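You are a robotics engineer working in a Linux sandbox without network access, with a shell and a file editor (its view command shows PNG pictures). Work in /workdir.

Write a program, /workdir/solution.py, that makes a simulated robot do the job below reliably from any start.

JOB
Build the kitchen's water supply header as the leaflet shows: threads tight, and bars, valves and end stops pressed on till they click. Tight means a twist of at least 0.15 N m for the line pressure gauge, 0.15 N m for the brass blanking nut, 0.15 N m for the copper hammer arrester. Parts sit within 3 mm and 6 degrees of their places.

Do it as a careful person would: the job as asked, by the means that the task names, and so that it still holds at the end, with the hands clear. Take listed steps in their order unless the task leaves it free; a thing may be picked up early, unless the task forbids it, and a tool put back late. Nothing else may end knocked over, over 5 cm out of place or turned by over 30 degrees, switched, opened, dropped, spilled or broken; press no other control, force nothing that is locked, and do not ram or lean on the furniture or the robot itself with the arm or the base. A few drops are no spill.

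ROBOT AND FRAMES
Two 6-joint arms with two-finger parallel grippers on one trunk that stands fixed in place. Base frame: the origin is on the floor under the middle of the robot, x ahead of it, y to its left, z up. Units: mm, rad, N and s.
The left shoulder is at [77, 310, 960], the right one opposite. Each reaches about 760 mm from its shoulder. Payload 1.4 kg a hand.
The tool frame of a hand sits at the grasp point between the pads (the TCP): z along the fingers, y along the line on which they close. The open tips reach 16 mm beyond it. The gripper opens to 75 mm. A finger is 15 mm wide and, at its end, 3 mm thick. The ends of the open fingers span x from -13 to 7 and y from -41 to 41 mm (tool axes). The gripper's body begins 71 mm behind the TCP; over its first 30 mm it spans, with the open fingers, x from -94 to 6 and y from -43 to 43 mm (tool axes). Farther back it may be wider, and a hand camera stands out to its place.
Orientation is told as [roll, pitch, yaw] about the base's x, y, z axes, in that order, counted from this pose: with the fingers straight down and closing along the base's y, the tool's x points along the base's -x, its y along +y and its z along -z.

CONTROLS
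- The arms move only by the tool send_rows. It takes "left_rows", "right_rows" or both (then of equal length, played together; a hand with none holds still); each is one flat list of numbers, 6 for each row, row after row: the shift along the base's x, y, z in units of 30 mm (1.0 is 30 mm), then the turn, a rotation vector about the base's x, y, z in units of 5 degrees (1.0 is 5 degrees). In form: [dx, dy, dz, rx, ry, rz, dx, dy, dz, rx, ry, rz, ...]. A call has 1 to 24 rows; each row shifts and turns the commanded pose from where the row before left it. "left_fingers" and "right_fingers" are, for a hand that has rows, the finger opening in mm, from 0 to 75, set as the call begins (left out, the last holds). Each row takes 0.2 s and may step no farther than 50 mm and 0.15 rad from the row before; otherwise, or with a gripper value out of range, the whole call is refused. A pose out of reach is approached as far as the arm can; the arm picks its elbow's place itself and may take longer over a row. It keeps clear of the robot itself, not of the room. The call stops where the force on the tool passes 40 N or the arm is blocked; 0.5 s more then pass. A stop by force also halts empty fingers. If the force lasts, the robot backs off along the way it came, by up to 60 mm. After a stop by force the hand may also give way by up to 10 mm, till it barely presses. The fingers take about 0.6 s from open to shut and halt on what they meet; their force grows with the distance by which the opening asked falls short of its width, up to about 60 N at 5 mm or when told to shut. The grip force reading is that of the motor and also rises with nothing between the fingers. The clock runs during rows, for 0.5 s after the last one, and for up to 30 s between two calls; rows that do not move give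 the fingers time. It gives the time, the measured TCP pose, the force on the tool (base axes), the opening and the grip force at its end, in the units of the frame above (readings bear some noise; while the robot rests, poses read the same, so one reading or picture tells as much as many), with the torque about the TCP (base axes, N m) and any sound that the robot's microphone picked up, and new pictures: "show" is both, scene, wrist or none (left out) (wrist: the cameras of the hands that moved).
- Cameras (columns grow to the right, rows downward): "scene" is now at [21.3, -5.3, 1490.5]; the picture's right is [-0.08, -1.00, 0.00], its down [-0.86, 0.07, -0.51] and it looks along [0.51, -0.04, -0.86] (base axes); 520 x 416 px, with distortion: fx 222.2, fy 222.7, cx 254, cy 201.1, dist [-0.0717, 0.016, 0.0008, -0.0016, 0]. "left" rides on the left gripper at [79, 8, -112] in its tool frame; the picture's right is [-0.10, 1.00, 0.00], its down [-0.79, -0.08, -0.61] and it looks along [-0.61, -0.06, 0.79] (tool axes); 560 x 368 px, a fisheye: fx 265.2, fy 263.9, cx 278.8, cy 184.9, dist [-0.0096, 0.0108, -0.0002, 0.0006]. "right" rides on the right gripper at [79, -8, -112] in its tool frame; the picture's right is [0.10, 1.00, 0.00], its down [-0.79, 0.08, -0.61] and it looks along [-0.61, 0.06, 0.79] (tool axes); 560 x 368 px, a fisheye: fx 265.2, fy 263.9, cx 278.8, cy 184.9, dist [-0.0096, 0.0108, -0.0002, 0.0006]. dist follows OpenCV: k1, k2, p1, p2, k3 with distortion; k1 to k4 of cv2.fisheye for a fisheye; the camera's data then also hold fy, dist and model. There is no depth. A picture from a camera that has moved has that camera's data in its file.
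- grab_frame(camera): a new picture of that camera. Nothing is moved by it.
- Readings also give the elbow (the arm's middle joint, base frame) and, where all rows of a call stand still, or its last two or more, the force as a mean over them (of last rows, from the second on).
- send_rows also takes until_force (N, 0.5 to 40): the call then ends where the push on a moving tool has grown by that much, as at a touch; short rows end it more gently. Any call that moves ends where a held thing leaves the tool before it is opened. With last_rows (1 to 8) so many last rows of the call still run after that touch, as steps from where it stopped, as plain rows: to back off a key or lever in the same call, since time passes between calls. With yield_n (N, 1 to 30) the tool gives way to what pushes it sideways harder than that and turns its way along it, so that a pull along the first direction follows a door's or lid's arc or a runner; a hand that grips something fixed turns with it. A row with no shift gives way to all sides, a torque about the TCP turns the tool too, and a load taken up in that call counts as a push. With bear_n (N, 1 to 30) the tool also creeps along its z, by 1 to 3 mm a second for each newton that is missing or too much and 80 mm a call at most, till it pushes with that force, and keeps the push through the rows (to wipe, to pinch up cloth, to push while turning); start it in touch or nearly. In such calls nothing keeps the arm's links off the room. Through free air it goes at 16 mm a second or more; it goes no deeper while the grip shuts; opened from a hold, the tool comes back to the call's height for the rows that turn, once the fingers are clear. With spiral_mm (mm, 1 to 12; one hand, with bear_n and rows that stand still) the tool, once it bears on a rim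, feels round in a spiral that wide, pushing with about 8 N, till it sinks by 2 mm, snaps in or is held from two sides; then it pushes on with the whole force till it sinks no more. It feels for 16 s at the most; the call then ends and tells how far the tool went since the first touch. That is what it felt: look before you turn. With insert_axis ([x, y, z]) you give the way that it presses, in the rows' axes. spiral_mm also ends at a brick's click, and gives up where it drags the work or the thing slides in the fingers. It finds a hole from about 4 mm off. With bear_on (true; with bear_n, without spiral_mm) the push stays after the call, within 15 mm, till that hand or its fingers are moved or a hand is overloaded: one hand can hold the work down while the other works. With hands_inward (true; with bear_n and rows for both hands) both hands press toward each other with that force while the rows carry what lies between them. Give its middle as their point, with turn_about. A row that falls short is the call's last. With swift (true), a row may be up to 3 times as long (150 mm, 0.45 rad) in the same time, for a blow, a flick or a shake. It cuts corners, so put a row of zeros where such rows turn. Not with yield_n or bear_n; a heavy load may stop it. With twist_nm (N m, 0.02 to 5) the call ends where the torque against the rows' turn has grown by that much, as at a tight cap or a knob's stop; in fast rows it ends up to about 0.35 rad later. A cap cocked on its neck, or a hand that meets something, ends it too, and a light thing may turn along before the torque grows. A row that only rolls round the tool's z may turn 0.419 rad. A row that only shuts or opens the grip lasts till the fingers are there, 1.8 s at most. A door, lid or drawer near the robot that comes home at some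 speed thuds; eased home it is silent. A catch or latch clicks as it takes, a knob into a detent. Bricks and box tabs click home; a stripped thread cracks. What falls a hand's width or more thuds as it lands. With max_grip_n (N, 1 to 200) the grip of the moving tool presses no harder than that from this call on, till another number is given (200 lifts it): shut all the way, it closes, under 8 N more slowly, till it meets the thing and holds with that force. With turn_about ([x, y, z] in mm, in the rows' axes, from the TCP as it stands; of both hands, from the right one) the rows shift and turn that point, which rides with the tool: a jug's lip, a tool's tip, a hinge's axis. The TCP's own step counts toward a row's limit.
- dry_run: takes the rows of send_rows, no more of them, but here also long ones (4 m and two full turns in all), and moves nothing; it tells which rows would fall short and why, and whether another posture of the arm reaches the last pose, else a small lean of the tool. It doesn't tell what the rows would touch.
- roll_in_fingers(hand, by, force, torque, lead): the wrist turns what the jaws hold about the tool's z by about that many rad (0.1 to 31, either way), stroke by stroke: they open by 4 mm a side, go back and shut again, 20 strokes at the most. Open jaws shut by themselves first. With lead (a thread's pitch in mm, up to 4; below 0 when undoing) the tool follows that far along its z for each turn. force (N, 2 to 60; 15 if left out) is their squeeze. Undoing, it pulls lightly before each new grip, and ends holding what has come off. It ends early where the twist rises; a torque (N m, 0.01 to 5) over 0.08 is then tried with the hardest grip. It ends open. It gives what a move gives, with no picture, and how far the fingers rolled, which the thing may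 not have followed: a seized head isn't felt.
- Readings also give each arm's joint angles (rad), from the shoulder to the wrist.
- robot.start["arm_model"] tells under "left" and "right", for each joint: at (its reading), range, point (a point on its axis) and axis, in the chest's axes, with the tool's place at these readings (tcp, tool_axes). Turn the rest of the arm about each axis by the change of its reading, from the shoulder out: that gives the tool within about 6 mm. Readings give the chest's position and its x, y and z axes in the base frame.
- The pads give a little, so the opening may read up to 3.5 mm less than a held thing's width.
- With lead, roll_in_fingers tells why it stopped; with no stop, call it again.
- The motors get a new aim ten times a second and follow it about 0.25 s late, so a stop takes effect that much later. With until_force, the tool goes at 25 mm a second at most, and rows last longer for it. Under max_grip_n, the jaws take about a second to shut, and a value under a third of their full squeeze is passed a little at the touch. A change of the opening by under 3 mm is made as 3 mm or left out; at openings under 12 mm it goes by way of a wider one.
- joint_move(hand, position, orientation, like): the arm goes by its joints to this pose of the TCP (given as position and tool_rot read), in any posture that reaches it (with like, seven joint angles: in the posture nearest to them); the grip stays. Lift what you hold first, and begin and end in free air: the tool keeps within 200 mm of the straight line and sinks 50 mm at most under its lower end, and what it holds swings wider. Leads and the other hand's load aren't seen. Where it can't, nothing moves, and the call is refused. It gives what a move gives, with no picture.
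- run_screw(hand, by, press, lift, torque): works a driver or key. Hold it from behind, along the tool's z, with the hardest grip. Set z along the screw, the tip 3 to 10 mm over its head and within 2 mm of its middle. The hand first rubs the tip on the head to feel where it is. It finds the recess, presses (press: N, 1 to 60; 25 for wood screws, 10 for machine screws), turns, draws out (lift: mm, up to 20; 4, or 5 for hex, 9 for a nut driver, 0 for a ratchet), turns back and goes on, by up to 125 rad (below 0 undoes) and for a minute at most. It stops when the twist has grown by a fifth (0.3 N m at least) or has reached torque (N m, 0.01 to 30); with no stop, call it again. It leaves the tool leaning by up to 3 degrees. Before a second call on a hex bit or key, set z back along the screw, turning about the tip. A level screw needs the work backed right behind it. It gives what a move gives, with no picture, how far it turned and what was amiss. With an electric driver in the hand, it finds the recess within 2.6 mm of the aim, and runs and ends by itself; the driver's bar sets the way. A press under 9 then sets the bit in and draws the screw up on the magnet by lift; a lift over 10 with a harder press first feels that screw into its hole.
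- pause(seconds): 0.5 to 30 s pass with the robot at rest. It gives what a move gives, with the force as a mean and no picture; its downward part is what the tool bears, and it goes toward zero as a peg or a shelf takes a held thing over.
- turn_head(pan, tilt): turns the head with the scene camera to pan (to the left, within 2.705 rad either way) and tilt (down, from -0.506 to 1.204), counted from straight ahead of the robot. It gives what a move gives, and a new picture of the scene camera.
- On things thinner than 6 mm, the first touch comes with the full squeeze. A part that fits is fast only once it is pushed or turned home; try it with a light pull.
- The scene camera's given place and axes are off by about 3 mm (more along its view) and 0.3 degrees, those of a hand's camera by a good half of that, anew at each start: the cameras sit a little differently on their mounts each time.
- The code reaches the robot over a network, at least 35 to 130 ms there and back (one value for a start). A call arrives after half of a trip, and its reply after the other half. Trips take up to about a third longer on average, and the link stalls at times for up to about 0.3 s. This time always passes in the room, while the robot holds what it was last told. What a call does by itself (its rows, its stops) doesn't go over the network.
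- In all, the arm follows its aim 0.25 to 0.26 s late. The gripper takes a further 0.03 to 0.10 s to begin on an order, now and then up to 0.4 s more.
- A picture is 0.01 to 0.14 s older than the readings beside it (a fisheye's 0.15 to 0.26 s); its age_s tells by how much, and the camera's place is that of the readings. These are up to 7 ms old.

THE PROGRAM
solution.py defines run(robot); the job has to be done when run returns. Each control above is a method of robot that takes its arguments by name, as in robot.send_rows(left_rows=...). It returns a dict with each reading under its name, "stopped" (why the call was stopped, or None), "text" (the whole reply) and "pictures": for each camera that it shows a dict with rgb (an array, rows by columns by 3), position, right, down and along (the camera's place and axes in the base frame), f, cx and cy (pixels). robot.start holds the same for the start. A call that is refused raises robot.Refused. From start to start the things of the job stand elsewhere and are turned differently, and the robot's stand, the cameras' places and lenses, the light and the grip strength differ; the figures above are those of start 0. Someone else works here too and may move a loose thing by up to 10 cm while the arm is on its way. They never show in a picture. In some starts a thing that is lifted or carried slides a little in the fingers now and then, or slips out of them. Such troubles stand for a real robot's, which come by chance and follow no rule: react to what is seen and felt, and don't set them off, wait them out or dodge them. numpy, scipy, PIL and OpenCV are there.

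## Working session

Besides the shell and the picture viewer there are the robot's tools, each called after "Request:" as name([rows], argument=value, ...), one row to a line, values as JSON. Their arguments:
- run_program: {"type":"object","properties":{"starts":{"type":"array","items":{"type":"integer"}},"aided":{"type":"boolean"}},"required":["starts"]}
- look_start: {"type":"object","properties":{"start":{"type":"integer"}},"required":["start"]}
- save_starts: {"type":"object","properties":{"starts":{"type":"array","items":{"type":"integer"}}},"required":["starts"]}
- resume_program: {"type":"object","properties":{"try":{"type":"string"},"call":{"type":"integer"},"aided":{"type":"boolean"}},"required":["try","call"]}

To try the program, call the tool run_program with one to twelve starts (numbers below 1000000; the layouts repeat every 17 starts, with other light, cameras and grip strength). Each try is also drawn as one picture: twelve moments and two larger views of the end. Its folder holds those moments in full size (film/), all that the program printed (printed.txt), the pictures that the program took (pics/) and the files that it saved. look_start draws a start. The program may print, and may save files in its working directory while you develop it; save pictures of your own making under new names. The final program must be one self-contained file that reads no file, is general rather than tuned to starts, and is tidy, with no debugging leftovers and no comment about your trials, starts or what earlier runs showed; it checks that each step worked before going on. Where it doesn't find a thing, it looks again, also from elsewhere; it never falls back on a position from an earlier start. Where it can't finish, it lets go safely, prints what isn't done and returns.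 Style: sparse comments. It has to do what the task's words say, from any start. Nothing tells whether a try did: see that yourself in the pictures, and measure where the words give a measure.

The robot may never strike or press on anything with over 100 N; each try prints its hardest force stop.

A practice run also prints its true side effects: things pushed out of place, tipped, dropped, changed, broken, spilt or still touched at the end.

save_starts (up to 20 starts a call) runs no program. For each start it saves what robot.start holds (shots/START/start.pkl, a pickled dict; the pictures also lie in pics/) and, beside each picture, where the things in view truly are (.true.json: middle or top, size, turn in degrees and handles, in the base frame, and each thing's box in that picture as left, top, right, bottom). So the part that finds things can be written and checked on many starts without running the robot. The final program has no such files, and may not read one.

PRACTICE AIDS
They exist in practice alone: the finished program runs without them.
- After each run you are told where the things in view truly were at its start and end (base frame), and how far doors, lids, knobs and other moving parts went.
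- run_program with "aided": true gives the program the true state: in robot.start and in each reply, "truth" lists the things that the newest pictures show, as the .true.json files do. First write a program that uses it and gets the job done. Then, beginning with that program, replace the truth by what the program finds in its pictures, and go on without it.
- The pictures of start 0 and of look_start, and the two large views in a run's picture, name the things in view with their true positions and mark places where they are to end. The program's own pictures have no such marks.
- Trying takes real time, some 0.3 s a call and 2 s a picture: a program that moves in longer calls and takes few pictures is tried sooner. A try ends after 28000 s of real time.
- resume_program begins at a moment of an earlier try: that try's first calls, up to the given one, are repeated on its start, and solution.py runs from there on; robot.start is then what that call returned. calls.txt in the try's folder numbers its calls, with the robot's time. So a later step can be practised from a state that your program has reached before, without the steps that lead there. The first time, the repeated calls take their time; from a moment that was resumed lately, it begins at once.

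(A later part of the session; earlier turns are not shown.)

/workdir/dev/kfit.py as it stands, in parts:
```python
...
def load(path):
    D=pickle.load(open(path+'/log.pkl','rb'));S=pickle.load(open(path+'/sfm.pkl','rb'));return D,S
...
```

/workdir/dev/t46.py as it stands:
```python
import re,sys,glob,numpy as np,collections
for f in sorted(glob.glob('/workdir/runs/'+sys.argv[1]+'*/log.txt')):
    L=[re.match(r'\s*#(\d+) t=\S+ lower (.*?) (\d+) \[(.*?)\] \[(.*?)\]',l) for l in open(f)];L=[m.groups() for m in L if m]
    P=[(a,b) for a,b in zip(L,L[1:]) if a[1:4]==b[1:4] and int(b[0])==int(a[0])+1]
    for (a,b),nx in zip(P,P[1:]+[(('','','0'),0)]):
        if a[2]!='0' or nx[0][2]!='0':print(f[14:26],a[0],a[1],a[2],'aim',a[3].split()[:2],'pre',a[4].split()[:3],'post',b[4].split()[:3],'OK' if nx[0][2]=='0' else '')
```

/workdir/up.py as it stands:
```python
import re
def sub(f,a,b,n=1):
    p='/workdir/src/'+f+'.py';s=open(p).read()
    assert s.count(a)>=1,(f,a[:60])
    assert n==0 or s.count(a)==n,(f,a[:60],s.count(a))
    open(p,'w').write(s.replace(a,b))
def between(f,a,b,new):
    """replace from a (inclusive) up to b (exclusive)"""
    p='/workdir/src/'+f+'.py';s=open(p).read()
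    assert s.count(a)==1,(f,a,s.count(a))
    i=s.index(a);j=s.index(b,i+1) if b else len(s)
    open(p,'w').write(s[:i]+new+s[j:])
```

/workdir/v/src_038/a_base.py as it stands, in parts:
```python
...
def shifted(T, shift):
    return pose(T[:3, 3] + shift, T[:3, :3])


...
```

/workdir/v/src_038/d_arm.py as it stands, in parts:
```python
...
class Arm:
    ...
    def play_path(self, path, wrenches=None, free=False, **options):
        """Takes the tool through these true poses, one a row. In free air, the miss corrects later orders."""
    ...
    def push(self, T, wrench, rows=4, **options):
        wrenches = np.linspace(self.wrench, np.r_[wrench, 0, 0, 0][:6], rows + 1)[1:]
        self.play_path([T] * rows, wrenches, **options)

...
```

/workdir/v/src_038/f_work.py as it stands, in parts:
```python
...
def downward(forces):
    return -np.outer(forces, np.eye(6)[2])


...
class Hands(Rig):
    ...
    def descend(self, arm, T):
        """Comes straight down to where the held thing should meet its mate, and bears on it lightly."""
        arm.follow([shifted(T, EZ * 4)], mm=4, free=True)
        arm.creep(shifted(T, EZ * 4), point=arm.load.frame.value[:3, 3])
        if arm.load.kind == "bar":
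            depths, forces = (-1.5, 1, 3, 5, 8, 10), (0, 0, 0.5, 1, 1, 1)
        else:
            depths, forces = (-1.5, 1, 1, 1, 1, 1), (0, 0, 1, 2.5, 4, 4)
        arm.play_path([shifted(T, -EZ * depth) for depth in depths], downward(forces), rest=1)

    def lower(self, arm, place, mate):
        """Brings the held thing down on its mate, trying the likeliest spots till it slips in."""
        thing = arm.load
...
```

```bash
cd /workdir; python3 dev/t46.py 038 | cut -c1-170 | head -70; grep -h -o "heard[^']*" runs/038*/log.txt | sed 's/[0-9.]\+//g' | sort | uniq -c
```

```text
038_start170 416 red valve 0 aim ['0.', '0.'] pre ['0.9', '-0.3', '18.1'] post ['2.', '0.3', '18.2'] 
038_start170 426 red valve 1 aim ['0.', '0.'] pre ['-1.', '0.2', '10.5'] post ['0.', '0.1', '11.1'] OK
038_start170 500 blue valve 0 aim ['0.', '0.'] pre ['-0.2', '0.1', '16.9'] post ['-0.3', '-0.1', '16.8'] 
038_start170 506 blue valve 1 aim ['0.3', '-0.'] pre ['-1.2', '0.4', '11.2'] post ['0.3', '-0.1', '11.6'] OK
038_start170 715 blue pipe 0 aim ['0.', '0.'] pre ['-1.7', '-1.2', '17.7'] post ['-0.7', '0.1', '20.3'] 
038_start170 723 blue pipe 1 aim ['0.2', '0.2'] pre ['1.8', '-0.', '21.7'] post ['1.8', '0.8', '21.8'] 
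038_start170 730 blue pipe 2 aim ['0.', '0.'] pre ['-1.5', '-1.', '9.8'] post ['-0.8', '-0.9', '10.2'] OK
038_start170 783 stop 0 aim ['-0.1', '-0.2'] pre ['0.5', '-0.3', '17.5'] post ['-0.3', '-1.2', '17.5'] 
038_start170 791 stop 1 aim ['0.2', '-0.8'] pre ['-3.6', '0.6', '5.1'] post ['-3.3', '0.6', '5.2'] OK
038_start170 873 stop 0 aim ['0.1', '-0.2'] pre ['1.9', '0.3', '17.9'] post ['1.9', '0.9', '18.'] 
038_start170 879 stop 1 aim ['-0.1', '-0.4'] pre ['0.4', '-1.', '17.7'] post ['0.', '-0.3', '18.'] 
038_start170 885 stop 2 aim ['-1.1', '-1.1'] pre ['-5.8', '-0.3', '2.'] post ['-5.8', '0.1', '2.1'] OK
038_start171 622 red pipe 0 aim ['0.', '0.'] pre ['0.6', '-0.4', '20.7'] post ['-1.3', '0.8', '20.1'] 
038_start171 629 red pipe 1 aim ['0.', '0.'] pre ['-0.1', '0.5', '12.2'] post ['-0.4', '0.4', '11.8'] OK
038_start171 681 blue pipe 0 aim ['0.', '0.'] pre ['-1.2', '-1.2', '20.5'] post ['-1.3', '-1.1', '20.5'] 
038_start171 691 blue pipe 1 aim ['0.', '0.'] pre ['-1.2', '-0.4', '10.4'] post ['-0.9', '-0.3', '11.'] OK
038_start172 122 nut 0 aim ['0.', '0.'] pre ['1.5', '-1.1', '12.9'] post ['1.3', '-0.1', '12.5'] 
038_start172 130 nut 1 aim ['-0.6', '0.1'] pre ['-1.5', '0.2', '8.6'] post ['-1.2', '0.2', '9.1'] OK
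038_start172 451 blue valve 0 aim ['0.', '0.'] pre ['1.7', '0.9', '18.'] post ['1.7', '0.6', '18.1'] 
038_start172 460 blue valve 1 aim ['-0.3', '-0.'] pre ['-1.2', '-0.1', '9.8'] post ['0.1', '-0.', '10.5'] OK
038_start172 670 red pipe 0 aim ['0.', '0.'] pre ['-0.1', '0.6', '21.4'] post ['-0.1', '1.1', '20.8'] 
038_start172 676 red pipe 1 aim ['0.3', '-0.1'] pre ['-1.3', '-0.2', '7.6'] post ['-0.5', '-0.2', '7.6'] OK
038_start174 716 blue pipe 0 aim ['0.', '0.'] pre ['-0.7', '-0.9', '18.6'] post ['-0.6', '-0.1', '18.5'] 
038_start174 725 blue pipe 1 aim ['0.', '0.'] pre ['-0.7', '-2.', '8.'] post ['-0.6', '-0.7', '7.7'] OK
038_start174 759 blue pipe 0 aim ['0.', '0.'] pre ['-2.8', '-0.6', '21.6'] post ['-4.2', '0.2', '21.6'] 
038_start174 767 blue pipe 1 aim ['0.', '0.'] pre ['-2.3', '-0.4', '10.7'] post ['-2.1', '-1.1', '10.6'] OK
038_start174 799 stop 0 aim ['-0.5', '-0.7'] pre ['-0.1', '-1.4', '17.4'] post ['0.', '-1.1', '18.'] 
038_start174 806 stop 1 aim ['-1.2', '-0.2'] pre ['-4.5', '2.2', '4.'] post ['-4.', '1.9', '5.1'] OK
038_start174 865 stop 0 aim ['-0.1', '0.3'] pre ['0.', '1.6', '17.7'] post ['0.4', '1.', '17.5'] 
038_start174 872 stop 1 aim ['0.5', '0.5'] pre ['-4.7', '-2.', '6.2'] post ['-4.1', '-1.2', '6.4'] OK
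038_start175 704 red pipe 0 aim ['0.', '0.'] pre ['2.5', '-0.', '21.3'] post ['1.4', '-0.1', '21.2'] 
038_start175 714 red pipe 1 aim ['-0.6', '0.2'] pre ['-1.7', '1.3', '8.5'] post ['-2.1', '0.5', '8.6'] OK
038_start175 732 red pipe 0 aim ['0.', '0.'] pre ['-0.8', '0.6', '19.7'] post ['-0.9', '0.2', '19.5'] 
038_start175 739 red pipe 1 aim ['0.', '0.'] pre ['1.1', '0.', '22.7'] post ['0.7', '-0.', '22.8'] 
038_start175 745 red pipe 2 aim ['0.', '0.'] pre ['-0.8', '0.2', '19.7'] post ['-0.5', '0.1', '20.1'] 
038_start175 752 red pipe 3 aim ['0.', '0.'] pre ['0.1', '-0.2', '22.6'] post ['3.', '-0.5', '21.7'] 
038_start175 758 red pipe 4 aim ['0.', '0.'] pre ['0.', '0.2', '20.2'] post ['-0.4', '0.1', '20.3'] 
038_start175 765 red pipe 5 aim ['0.', '0.'] pre ['1.', '-0.6', '22.2'] post ['3.3', '-1.2', '21.6'] 
038_start175 773 red pipe 6 aim ['0.', '0.'] pre ['0.1', '0.2', '16.'] post ['-0.6', '0.1', '16.3'] 
038_start175 779 red pipe 7 aim ['0.', '0.'] pre ['-0.7', '-0.1', '17.8'] post ['-0.6', '0.2', '18.'] 
038_start175 786 red pipe 8 aim ['0.', '0.'] pre ['-1.', '0.7', '12.8'] post ['-1.1', '0.2', '13.1'] OK
038_start175 876 stop 0 aim ['0.', '0.1'] pre ['-3.', '1.9', '17.1'] post ['-3.', '1.7', '17.4'] 
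038_start175 883 stop 1 aim ['-0.', '-0.1'] pre ['-3.8', '0.6', '7.1'] post ['-3.2', '0.7', '7.3'] OK
038_start179 115 nut 0 aim ['0.', '0.'] pre ['0.1', '-0.5', '11.7'] post ['0.6', '0.1', '11.9'] 
038_start179 125 nut 1 aim ['-0.9', '0.1'] pre ['-1.7', '-0.3', '7.7'] post ['-1.6', '-0.1', '8.4'] OK
038_start179 465 red valve 0 aim ['0.', '0.'] pre ['1.2', '-1.4', '18.2'] post ['1.5', '-0.5', '18.1'] 
038_start179 471 red valve 1 aim ['-0.3', '0.1'] pre ['-1.1', '0.3', '11.8'] post ['-0.6', '0.1', '12.'] OK
038_start179 763 red pipe 0 aim ['0.', '0.'] pre ['-0.7', '0.8', '17.9'] post ['-0.6', '0.8', '17.6'] 
038_start179 773 red pipe 1 aim ['0.', '0.'] pre ['-0.9', '0.5', '7.8'] post ['-1.2', '0.5', '7.8'] OK
038_start179 792 red pipe 0 aim ['0.', '0.'] pre ['1.2', '1.2', '22.'] post ['1.3', '1.7', '21.6'] 
038_start179 801 red pipe 1 aim ['0.', '0.'] pre ['-2.', '0.3', '16.9'] post ['-2.5', '0.8', '16.8'] 
038_start179 807 red pipe 2 aim ['0.', '0.'] pre ['-2.2', '-0.2', '14.9'] post ['-2.3', '0.6', '15.2'] OK
038_start179 843 blue pipe 0 aim ['0.', '0.'] pre ['1.6', '1.1', '21.9'] post ['0.8', '2.7', '21.6'] 
038_start179 853 blue pipe 1 aim ['0.', '0.'] pre ['-1.2', '-0.8', '4.9'] post ['-0.6', '-0.5', '5.4'] OK
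038_start179 870 blue pipe 0 aim ['0.', '0.'] pre ['-0.7', '-1.4', '17.5'] post ['-0.8', '-0.4', '17.3'] 
038_start179 876 blue pipe 1 aim ['0.', '0.'] pre ['1.6', '0.3', '24.5'] post ['3.5', '2.5', '22.'] 
038_start179 883 blue pipe 2 aim ['0.', '0.'] pre ['-1.6', '0.8', '10.4'] post ['-1.2', '-0.4', '10.'] OK
038_start179 999 stop 0 aim ['-0.2', '0.3'] pre ['-0.1', '1.8', '18.8'] post ['-2.5', '0.5', '17.5'] 
038_start179 1005 stop 1 aim ['-0.2', '0.3'] pre ['-3.7', '-2.8', '2.'] post ['-3.9', '-3.2', '1.7'] OK
038_start184 355 gauge 0 aim ['0.', '0.'] pre ['-0.3', '-0.9', '12.4'] post ['-1.1', '-2.2', '11.9'] 
038_start184 362 gauge 1 aim ['0.', '0.'] pre ['0.1', '-0.2', '6.3'] post ['0.4', '-0.', '5.7'] OK
038_start184 480 red valve 0 aim ['0.', '0.'] pre ['-0.6', '-0.4', '18.4'] post ['-1.4', '-1.4', '18.1'] 
038_start184 489 red valve 1 aim ['0.', '0.'] pre ['0.3', '0.1', '16.9'] post ['0.', '0.3', '16.8'] 
038_start184 496 red valve 2 aim ['0.3', '-0.1'] pre ['1.1', '-0.', '18.4'] post ['2.6', '-1.2', '18.7'] 
038_start184 503 red valve 3 aim ['0.', '0.'] pre ['0.2', '-0.1', '11.9'] post ['-0.', '-0.1', '11.8'] OK
038_start184 627 blue valve 0 aim ['0.', '0.'] pre ['-0.5', '0.6', '17.6'] post ['2.4', '-1.9', '18.1'] 
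038_start184 636 blue valve 1 aim ['0.', '0.'] pre ['0.9', '1.6', '17.1'] post ['1.5', '1.2', '18.1'] 
038_start184 644 blue valve 2 aim ['-0.3', '-0.'] pre ['-2.2', '1.2', '10.6'] post ['-0.9', '-0.1', '11.5'] OK
038_start184 722 arrester 0 aim ['0.', '0.'] pre ['0.5', '-0.4', '12.3'] post ['0.5', '-1.1', '12.7'] 
038_start184 732 arrester 1 aim ['-0.3', '0.1'] pre ['-5.2', '1.7', '5.5'] post ['-2.', '0.', '6.7'] OK
     96 heard: snap
```

View /workdir/runs/038_start184/film.png

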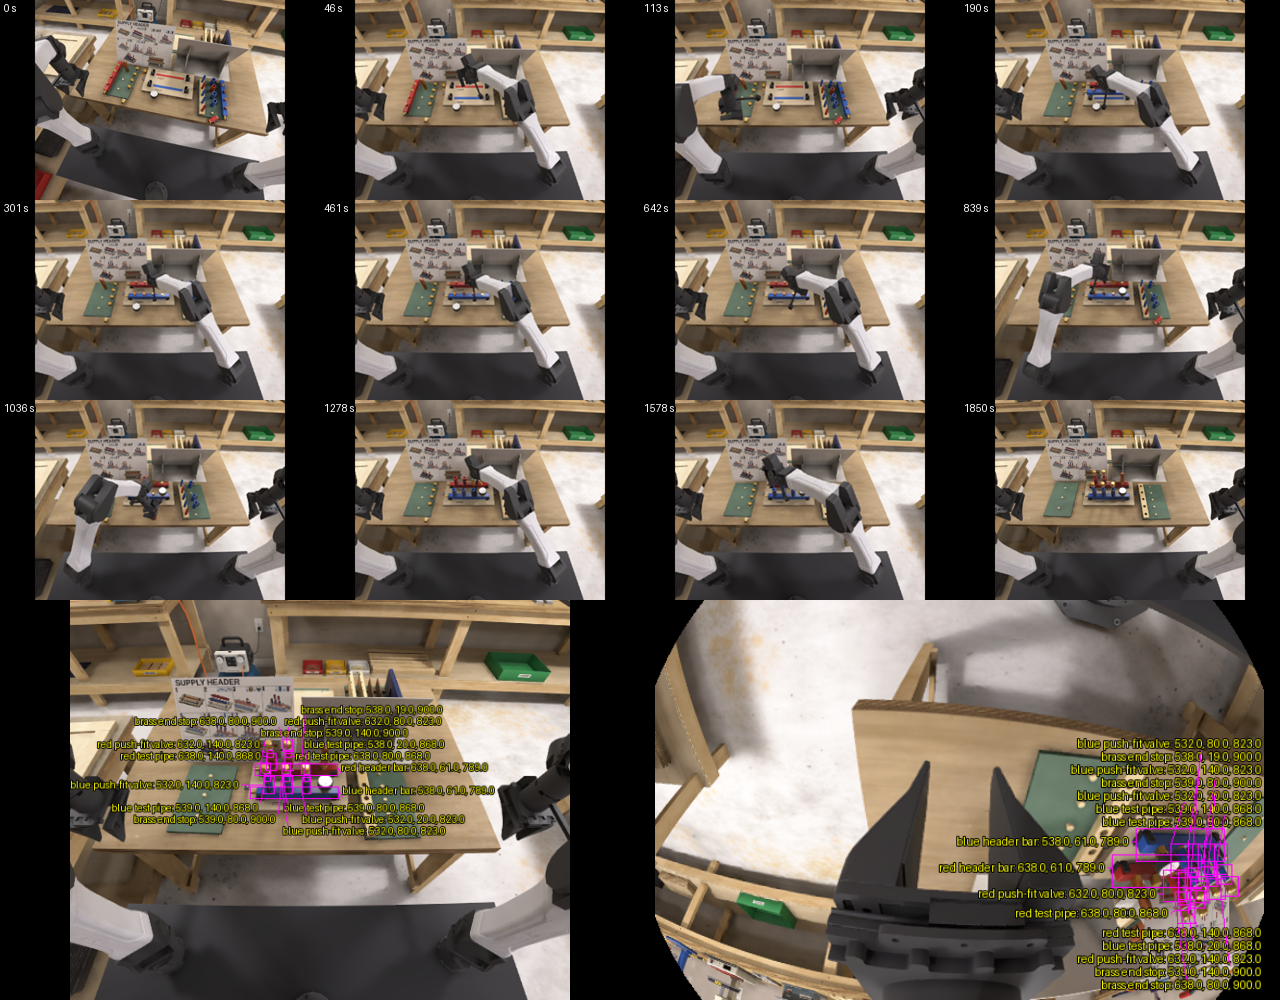

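```bash
cd /workdir; awk '/#72[0-9]/,/#792/' runs/038_start175/log.txt | cut -c1-200 | head -70; ls runs/038_start175 | grep "ov_07[2-8]" | tr '\n' ' '
```

```text
  #721 look red pipe q [44, 46] [587.6 132.4 829.5] [-0.2  0.1 40. ] err [-0.4  2.5 -1. ] tilt 0
  #721 t=1254.5 check red pipe [ 0.2 -0.5 -0.5] [-0.2  0.1 40. ]
== checkpoint 10 at call 721 t=1254.5 cpu 93
LEG red pipe left True 0.6 h [ 0.  0. 52.] from (-55, 50) to (-10, 50) [587.1 193.1 830.2] [0. 0. 1.]
  #723 look red pipe q [64] [ 522.7 -173.8  748.7] [0.6 0.4 3.8] err [ 1.   2.8 -0.8] tilt 0
  #729 look red pipe q [69] [589.  193.2 861.3] [-0.  -0.3 48. ] inhand [-0.   0.1 49.6] (-58, 50) err [-0.2  3.1 -0.2] tilt 1
  #732 t=1273.8 lower red pipe 0 [0. 0. 0.] [-0.8  0.6 19.7  0.  -0.1 -1.6]
  #733 look red pipe q [65] [586.2 193.2 849.7] [-0.1  0.  48.6] inhand [-0.1  0.1 49.6] (-58, 50) err [-0.8  3.3 -0.8] tilt 1
  #733 t=1273.8 lower red pipe 0 [0. 0. 0.] [-0.9  0.2 19.5 -0.1  0.  -1.4]
  #736 look red pipe q [61] [585.1 192.8 865. ] [-0.9 -1.2 50.4] inhand [ 1.6 -3.2 48.3] (-61, 48) err [-4.9  4.   0.5] tilt 1
  #739 t=1280.6 lower red pipe 1 [0. 0. 0.] [ 1.1  0.  22.7  0.1  0.1  0.7]
  #740 look red pipe q [58] [587.8 193.  853.1] [ 0.1  0.2 50.5] inhand [ 1.6 -3.2 48.4] (-60, 48) err [-4.   4.   0.6] tilt 1
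  #740 t=1280.6 lower red pipe 1 [0. 0. 0.] [ 0.7 -0.  22.8  0.   0.2  0.5]
  #743 look red pipe q [69] [590.8 192.4 860.7] [ 0.2  0.5 50.9] inhand [ 0.3 -0.7 49.4] (-61, 49) err [-1.8  3.4 -0.8] tilt 1
  #745 t=1286.7 lower red pipe 2 [0. 0. 0.] [-0.8  0.2 19.7  0.2 -0.   0.9]
  #746 look red pipe q [65] [586.6 193.2 850.3] [ 0. -0. 51.] inhand [ 0.2 -0.5 49.5] (-61, 49) err [-1.4  3.2 -0.2] tilt 0
  #746 t=1286.7 lower red pipe 2 [0. 0. 0.] [-0.5  0.1 20.1  0.  -0.   1. ]
  #749 look red pipe q [58] [586.  193.2 861.6] [-0.3 -0.5 51. ] inhand [ 1.4 -2.9 48.5] (-61, 48) err [-3.4  3.2  1.1] tilt 1
  #752 t=1293.4 lower red pipe 3 [0. 0. 0.] [ 0.1 -0.2 22.6 -0.  -0.3  0.7]
  #753 look red pipe q [55, 63] [590.1 192.5 851.9] [-0.2 -0.1 50.8] inhand [ 0.1 -0.5 49.5] (-61, 48) err [-1.   2.6 -0.6] tilt 1
  #753 t=1293.4 lower red pipe 3 [0. 0. 0.] [ 3.  -0.5 21.7 -0.2 -0.2  0.8]
  #756 look red pipe q [67] [589.4 192.3 860.9] [ 0.3  0.6 50.8] inhand [ 0.  -0.3 49.6] (-61, 49) err [-1.2  3.3 -0.6] tilt 1
  #758 t=1299.2 lower red pipe 4 [0. 0. 0.] [ 0.   0.2 20.2  0.1 -0.1  1. ]
  #759 look red pipe q [63] [586.8 193.1 850.5] [ 0.1  0.  50.8] inhand [ 0.1 -0.4 49.5] (-61, 49) err [-1.2  3.1  0. ] tilt 1
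  #759 t=1299.2 lower red pipe 4 [0. 0. 0.] [-0.4  0.1 20.3  0.1  0.1  0.8]
  #762 look red pipe q [62] [587.6 192.5 862.4] [ 0.1 -0.2 50.3] inhand [ 1.2 -2.5 48.7] (-61, 49) err [-3.5  3.4  0.9] tilt 0
  #765 t=1305.8 lower red pipe 5 [0. 0. 0.] [ 1.  -0.6 22.2 -0.1 -0.4  0.6]
  #766 look red pipe q [55, 64] [590.5 191.9 851.8] [-0.7 -0.6 50.7] inhand [ 0.1 -0.5 49.5] (-61, 48) err [-1.   3.1 -0.7] tilt 0
  #766 t=1305.8 lower red pipe 5 [0. 0. 0.] [ 3.3 -1.2 21.6 -0.3 -0.8  0.7]
  #769 look red pipe q [67] [587.6 192.2 860.9] [-0.3 -0.1 51.2] inhand [ 0.1 -0.4 49.5] (-61, 48) err [-0.6  3.4 -0.6] tilt 1
  #773 t=1313.3 lower red pipe 6 [0. 0. 0.] [ 0.1  0.2 16.  -0.   0.4  1.1]
  #774 look red pipe q [66] [586.6 193.1 846.5] [ 0.3  0.7 51.1] inhand [ 0.2 -0.6 49.4] (-61, 48) err [-0.9  3.2 -0. ] tilt 1
  #774 t=1313.3 lower red pipe 6 [0. 0. 0.] [-0.6  0.1 16.3 -0.   0.7  1.1]
  #777 look red pipe q [33, 69] [586.7 193.9 861.9] [ 0.5  0.6 51.3] inhand [ 0.1 -0.3 49.5] (-61, 49) err [-0.8  2.8 -0.6] tilt 1
  #779 t=1319.4 lower red pipe 7 [0. 0. 0.] [-0.7 -0.1 17.8 -0.1  0.1  1.2]
  #780 look red pipe q [64] [586.6 193.2 848.2] [-0.1  0.2 50.9] inhand [ 0.1 -0.2 49.5] (-61, 49) err [-1.3  3.3 -0.3] tilt 0
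  #780 t=1319.4 lower red pipe 7 [0. 0. 0.] [-0.6  0.2 18.  -0.2  0.2  0.9]
  #783 look red pipe q [50, 67] [586.  192.8 862.5] [ 0.   0.3 50.9] inhand [ 0.1 -0.3 49.5] (-61, 49) err [-0.8  2.8  0. ] tilt 0
  #786 t=1326.0 lower red pipe 8 [0. 0. 0.] [-1.   0.7 12.8  0.   0.3  0.9]
  #787 look red pipe q [64] [586.1 193.2 843.3] [ 0.1  0.4 51. ] inhand [ 0.2 -0.5 49.4] (-61, 49) err [-1.6  3.3 -0.2] tilt 1
  #787 t=1326.0 lower red pipe 8 [0. 0. 0.] [-1.1  0.2 13.1 -0.1  0.4  1. ]
  #788 t=1328.1 press red pipe 4 [0.  0.6 6.1] [-0.5  0.9 -0.2  0.1  0.1  1. ]
  #789 t=1329.5 press red pipe 9 [ 2.3 -0.3  9.6] [ 0.1 -0.1  0.2 -0.  -0.1  0.7]
  #793 look red pipe q [66] [586.9 193.  829.4] [ 0.9  1.1 50. ] err [-1.2  2.8 -1.1] tilt 0
  #793 t=1333.8 check red pipe [-0.3 -0.1 -0.7] [ 0.9  1.1 50. ]
== checkpoint 11 at call 793 t=1333.8 cpu 97
LEG blue pipe left True 0.3 h [ 0.  0. 52.] from (-65, 35) to (-30, 35) [487.1 132.5 830.2] [0. 0. 1.]
  #795 look blue pipe q [61] [ 411.3 -184.3  748.7] [ 0.   0.2 -5.1] err [ 1.4  0.7 -0.8] tilt 0
  #800 look blue pipe q [60] [487.5 135.  862.6] [ 1.4  2.  28.8] inhand [-0.6  0.5 50.3] (-58, 37) err [ 0.   2.5 -0.9] tilt 0
  #802 t=1351.8 lower blue pipe 0 [0. 0. 0.] [-1.   0.9 14.7  0.2  0.7 -1.8]
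  #803 look blue pipe q [56, 65] [484.2 132.5 844.7] [ 0.7  2.8 38.8] inhand [-1.   1.  50.4] (-69, 39) err [ 0.   2.7 -0.8] tilt 2
  #803 t=1351.8 lower blue pipe 0 [0. 0. 0.] [-2.9  0.1 14.6 -0.   2.9  8.8]
  #804 t=1354.0 press blue pipe 4 [-1.2  1.   5.3] [-1.3 -0.   0.4  0.2  0.5  8.8]
  #805 t=1355.4 press blue pipe 9 [0.7 0.4 9. ] [-1.   0.4  0.2  0.3  0.3  8.8]
  #809 look blue pipe q [51, 54] [486.6 131.7 829.3] [-0.5  0.5 30. ] err [-0.2  2.1 -1.2] tilt 1
  #809 t=1359.6 check blue pipe [-0.4 -0.7 -0.8] [-0.5  0.5 30. ]
== checkpoint 12 at call 809 t=1359.6 cpu 99
LEG blue pipe right True 0.3 h [ 0.  0. 52.] from (-41, 35) to (40, 35) [487.5  72.1 830. ] [0. 0. 1.]
  #812 look blue pipe q [69] [ 467. -179.  749.] [ 0.1  0.  -1.3] err [ 1.   2.  -0.5] tilt 0
  #817 look blue pipe q [71] [487.5  71.3 863.2] [ 0.2  1.3 79.2] inhand [-1.   1.2 52.3] (-39, 36) err [-0.8  1.7 -0.3] tilt 0
  #820 t=1381.1 lower blue pipe 0 [0. 0. 0.] [-1.2 -1.4 10.  -0.5  0.5 -0.5]
  #821 look blue pipe q [73] [486.   70.5 840.7] [-0.1  2.  78.8] inhand [-1.4  1.5 52.4] (-39, 37) err [-0.2  2.3 -0.8] tilt 0
  #821 t=1381.1 lower blue pipe 0 [0. 0. 0.] [-1.6 -1.7 10.7 -1.3  1.3 -1.2]
  #822 t=1383.3 press blue pipe 4 [1.7 1.4 6.1] [-1.  -0.7 -0.5 -0.2  0.1 -1.1]
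  #823 t=1384.7 press blue pipe 9 [-1.5 -1.2  8.4] [-0.5 -0.1  0.3 -0.2  0.2 -1. ]
  #827 look blue pipe q [67] [487.7  72.2 830.4] [-0.1 -0.7 80.1] err [-0.7  2.  -0.2] tilt 0
  #827 t=1389.1 check blue pipe [0.2 0.  0.4] [-0.1 -0.7 80.1]
== checkpoint 13 at call 827 t=1389.1 cpu 100
LEG blue pipe right True 0.6 h [ 0.  0. 52.] from (51, 60) to (30, 60) [486.7 192.5 830.6] [0. 0. 1.]
  #829 look blue pipe q [76] [ 578.4 -169.1  748.7] [-0.3  0.5  0.6] err [ 1.8  3.1 -0.8] tilt 0
ov_0721_left.jpg ov_0723_left.jpg ov_0729_left.jpg ov_0733_left.jpg ov_0736_left.jpg ov_0740_left.jpg ov_0743_left.jpg ov_0746_left.jpg ov_0749_left.jpg ov_0753_left.jpg ov_0756_left.jpg ov_0759_left.jpg ov_0762_left.jpg ov_0766_left.jpg ov_0769_left.jpg ov_0774_left.jpg ov_0777_left.jpg ov_0780_left.jpg ov_0783_left.jpg ov_0787_left.jpg 
```

```bash
cd /workdir; cat dev/t46.py; for r in 030 031 035 036 038; do python3 dev/t46.py $r; done | grep -v OK | python3 -c "
import sys,re,collections
H=collections.defaultdict(list)
for l in sys.stdin:
    k=[x for x in ('bar','valve','pipe','stop','nut','gauge','arrester') if ' '+x+' ' in l][0]
    p=eval(l.split('post')[1].strip());H[k].append(float(p[2]))
for k,v in H.items():print(k,len(v),sorted(v))
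"
```

```text
import re,sys,glob,numpy as np,collections
for f in sorted(glob.glob('/workdir/runs/'+sys.argv[1]+'*/log.txt')):
    L=[re.match(r'\s*#(\d+) t=\S+ lower (.*?) (\d+) \[(.*?)\] \[(.*?)\]',l) for l in open(f)];L=[m.groups() for m in L if m]
    P=[(a,b) for a,b in zip(L,L[1:]) if a[1:4]==b[1:4] and int(b[0])==int(a[0])+1]
    for (a,b),nx in zip(P,P[1:]+[(('','','0'),0)]):
        if a[2]!='0' or nx[0][2]!='0':print(f[14:26],a[0],a[1],a[2],'aim',a[3].split()[:2],'pre',a[4].split()[:3],'post',b[4].split()[:3],'OK' if nx[0][2]=='0' else '')
valve 21 [5.9, 16.8, 16.8, 17.4, 17.7, 17.9, 17.9, 17.9, 18.1, 18.1, 18.1, 18.1, 18.1, 18.1, 18.2, 18.2, 18.2, 18.2, 18.2, 18.3, 18.7]
stop 301 [-4.0, -3.6, -0.7, 1.6, 15.9, 16.2, 16.3, 16.5, 16.6, 17.1, 17.2, 17.2, 17.3, 17.4, 17.4, 17.4, 17.4, 17.4, 17.4, 17.4, 17.5, 17.5, 17.5, 17.5, 17.5, 17.5, 17.5, 17.5, 17.5, 17.5, 17.5, 17.6, 17.6, 17.6, 17.6, 17.6, 17.6, 17.6, 17.6, 17.6, 17.6, 17.6, 17.6, 17.7, 17.7, 17.7, 17.7, 17.7, 17.7, 17.7, 17.7, 17.7, 17.7, 17.7, 17.7, 17.7, 17.7, 17.7, 17.7, 17.7, 17.7, 17.7, 17.8, 17.8, 17.8, 17.8, 17.8, 17.8, 17.8, 17.8, 17.8, 17.8, 17.8, 17.8, 17.8, 17.8, 17.8, 17.8, 17.8, 17.8, 17.8, 17.8, 17.8, 17.8, 17.8, 17.8, 17.8, 17.8, 17.8, 17.8, 17.8, 17.8, 17.8, 17.8, 17.8, 17.8, 17.8, 17.8, 17.8, 17.8, 17.8, 17.9, 17.9, 17.9, 17.9, 17.9, 17.9, 17.9, 17.9, 17.9, 17.9, 17.9, 17.9, 17.9, 17.9, 17.9, 17.9, 17.9, 17.9, 17.9, 17.9, 17.9, 17.9, 17.9, 17.9, 17.9, 17.9, 17.9, 17.9, 17.9, 17.9, 17.9, 17.9, 17.9, 17.9, 17.9, 17.9, 17.9, 17.9, 17.9, 17.9, 17.9, 17.9, 17.9, 17.9, 17.9, 17.9, 17.9, 17.9, 17.9, 17.9, 17.9, 17.9, 17.9, 17.9, 17.9, 18.0, 18.0, 18.0, 18.0, 18.0, 18.0, 18.0, 18.0, 18.0, 18.0, 18.0, 18.0, 18.0, 18.0, 18.0, 18.0, 18.0, 18.0, 18.0, 18.0, 18.0, 18.0, 18.0, 18.0, 18.0, 18.0, 18.0, 18.0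, 18.0, 18.0, 18.0, 18.0, 18.0, 18.0, 18.0, 18.0, 18.0, 18.0, 18.0, 18.0, 18.0, 18.0, 18.0, 18.0, 18.0, 18.0, 18.0, 18.0, 18.0, 18.0, 18.0, 18.0, 18.0, 18.0, 18.0, 18.0, 18.0, 18.0, 18.0, 18.0, 18.0, 18.0, 18.0, 18.0, 18.0, 18.0, 18.0, 18.0, 18.0, 18.1, 18.1, 18.1, 18.1, 18.1, 18.1, 18.1, 18.1, 18.1, 18.1, 18.1, 18.1, 18.1, 18.1, 18.1, 18.1, 18.1, 18.1, 18.1, 18.1, 18.1, 18.1, 18.1, 18.1, 18.1, 18.1, 18.1, 18.1, 18.1, 18.1, 18.1, 18.1, 18.1, 18.1, 18.1, 18.1, 18.1, 18.1, 18.1, 18.1, 18.1, 18.1, 18.1, 18.1, 18.2, 18.2, 18.2, 18.2, 18.2, 18.2, 18.2, 18.2, 18.2, 18.2, 18.2, 18.2, 18.2, 18.2, 18.2, 18.2, 18.2, 18.3, 18.3, 18.3, 18.3, 18.3, 18.3, 18.4, 18.4, 18.4, 18.4, 18.4, 18.4, 18.4, 18.4, 18.7]
bar 10 [17.7, 19.4, 19.6, 19.7, 20.0, 20.1, 20.3, 20.4, 20.5, 21.7]
gauge 11 [10.3, 10.5, 11.7, 11.9, 11.9, 11.9, 12.0, 12.0, 12.0, 12.0, 12.3]
pipe 116 [11.2, 16.0, 16.2, 16.2, 16.3, 16.3, 16.5, 16.5, 16.6, 16.7, 16.8, 16.9, 17.3, 17.4, 17.6, 18.0, 18.0, 18.5, 18.8, 19.2, 19.3, 19.4, 19.4, 19.5, 19.5, 19.6, 19.6, 19.8, 19.9, 20.0, 20.0, 20.0, 20.1, 20.1, 20.2, 20.2, 20.3, 20.3, 20.3, 20.3, 20.3, 20.3, 20.4, 20.5, 20.5, 20.5, 20.5, 20.5, 20.6, 20.6, 20.6, 20.6, 20.7, 20.7, 20.7, 20.7, 20.7, 20.7, 20.8, 20.8, 20.8, 20.8, 20.9, 20.9, 21.0, 21.0, 21.1, 21.1, 21.2, 21.2, 21.2, 21.2, 21.2, 21.3, 21.3, 21.3, 21.3, 21.3, 21.3, 21.3, 21.3, 21.4, 21.4, 21.4, 21.4, 21.4, 21.5, 21.5, 21.5, 21.5, 21.6, 21.6, 21.6, 21.6, 21.6, 21.6, 21.7, 21.7, 21.7, 21.8, 21.8, 21.9, 21.9, 22.0, 22.3, 22.4, 22.8, 22.8, 23.0, 23.1, 24.0, 24.1, 24.9, 27.3, 27.5, 28.3]
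arrester 12 [11.4, 11.5, 11.6, 11.6, 11.7, 11.7, 11.7, 11.9, 11.9, 12.1, 12.4, 12.7]
nut 6 [11.5, 11.9, 12.0, 12.1, 12.2, 12.5]
```

```bash
cd /workdir; cat > /tmp/e.py <<'EOF'
from up import *
sub('f_work','''        arm.play_path([shifted(T, -EZ * depth) for depth in depths], downward(forces), rest=1)
''','''        arm.play_path([shifted(T, -EZ * depth) for depth in depths], downward(forces), rest=1)
        if arm.load.kind == "pipe" and 1 < (T - arm.T)[2, 3] < 7:
            arm.push(shifted(T, -EZ), [0, 0, -8], 3, rest=1)
''')
EOF
PYTHONPATH=. python3 /tmp/e.py; cd dev; python3 mock.py 025_start74/ck_stock.pkl 2>&1 | grep -E "Error|line|^[a-z]" | head; cd ..; cp -r src v/src_039
```

```text
something is in the way at the gauge
```

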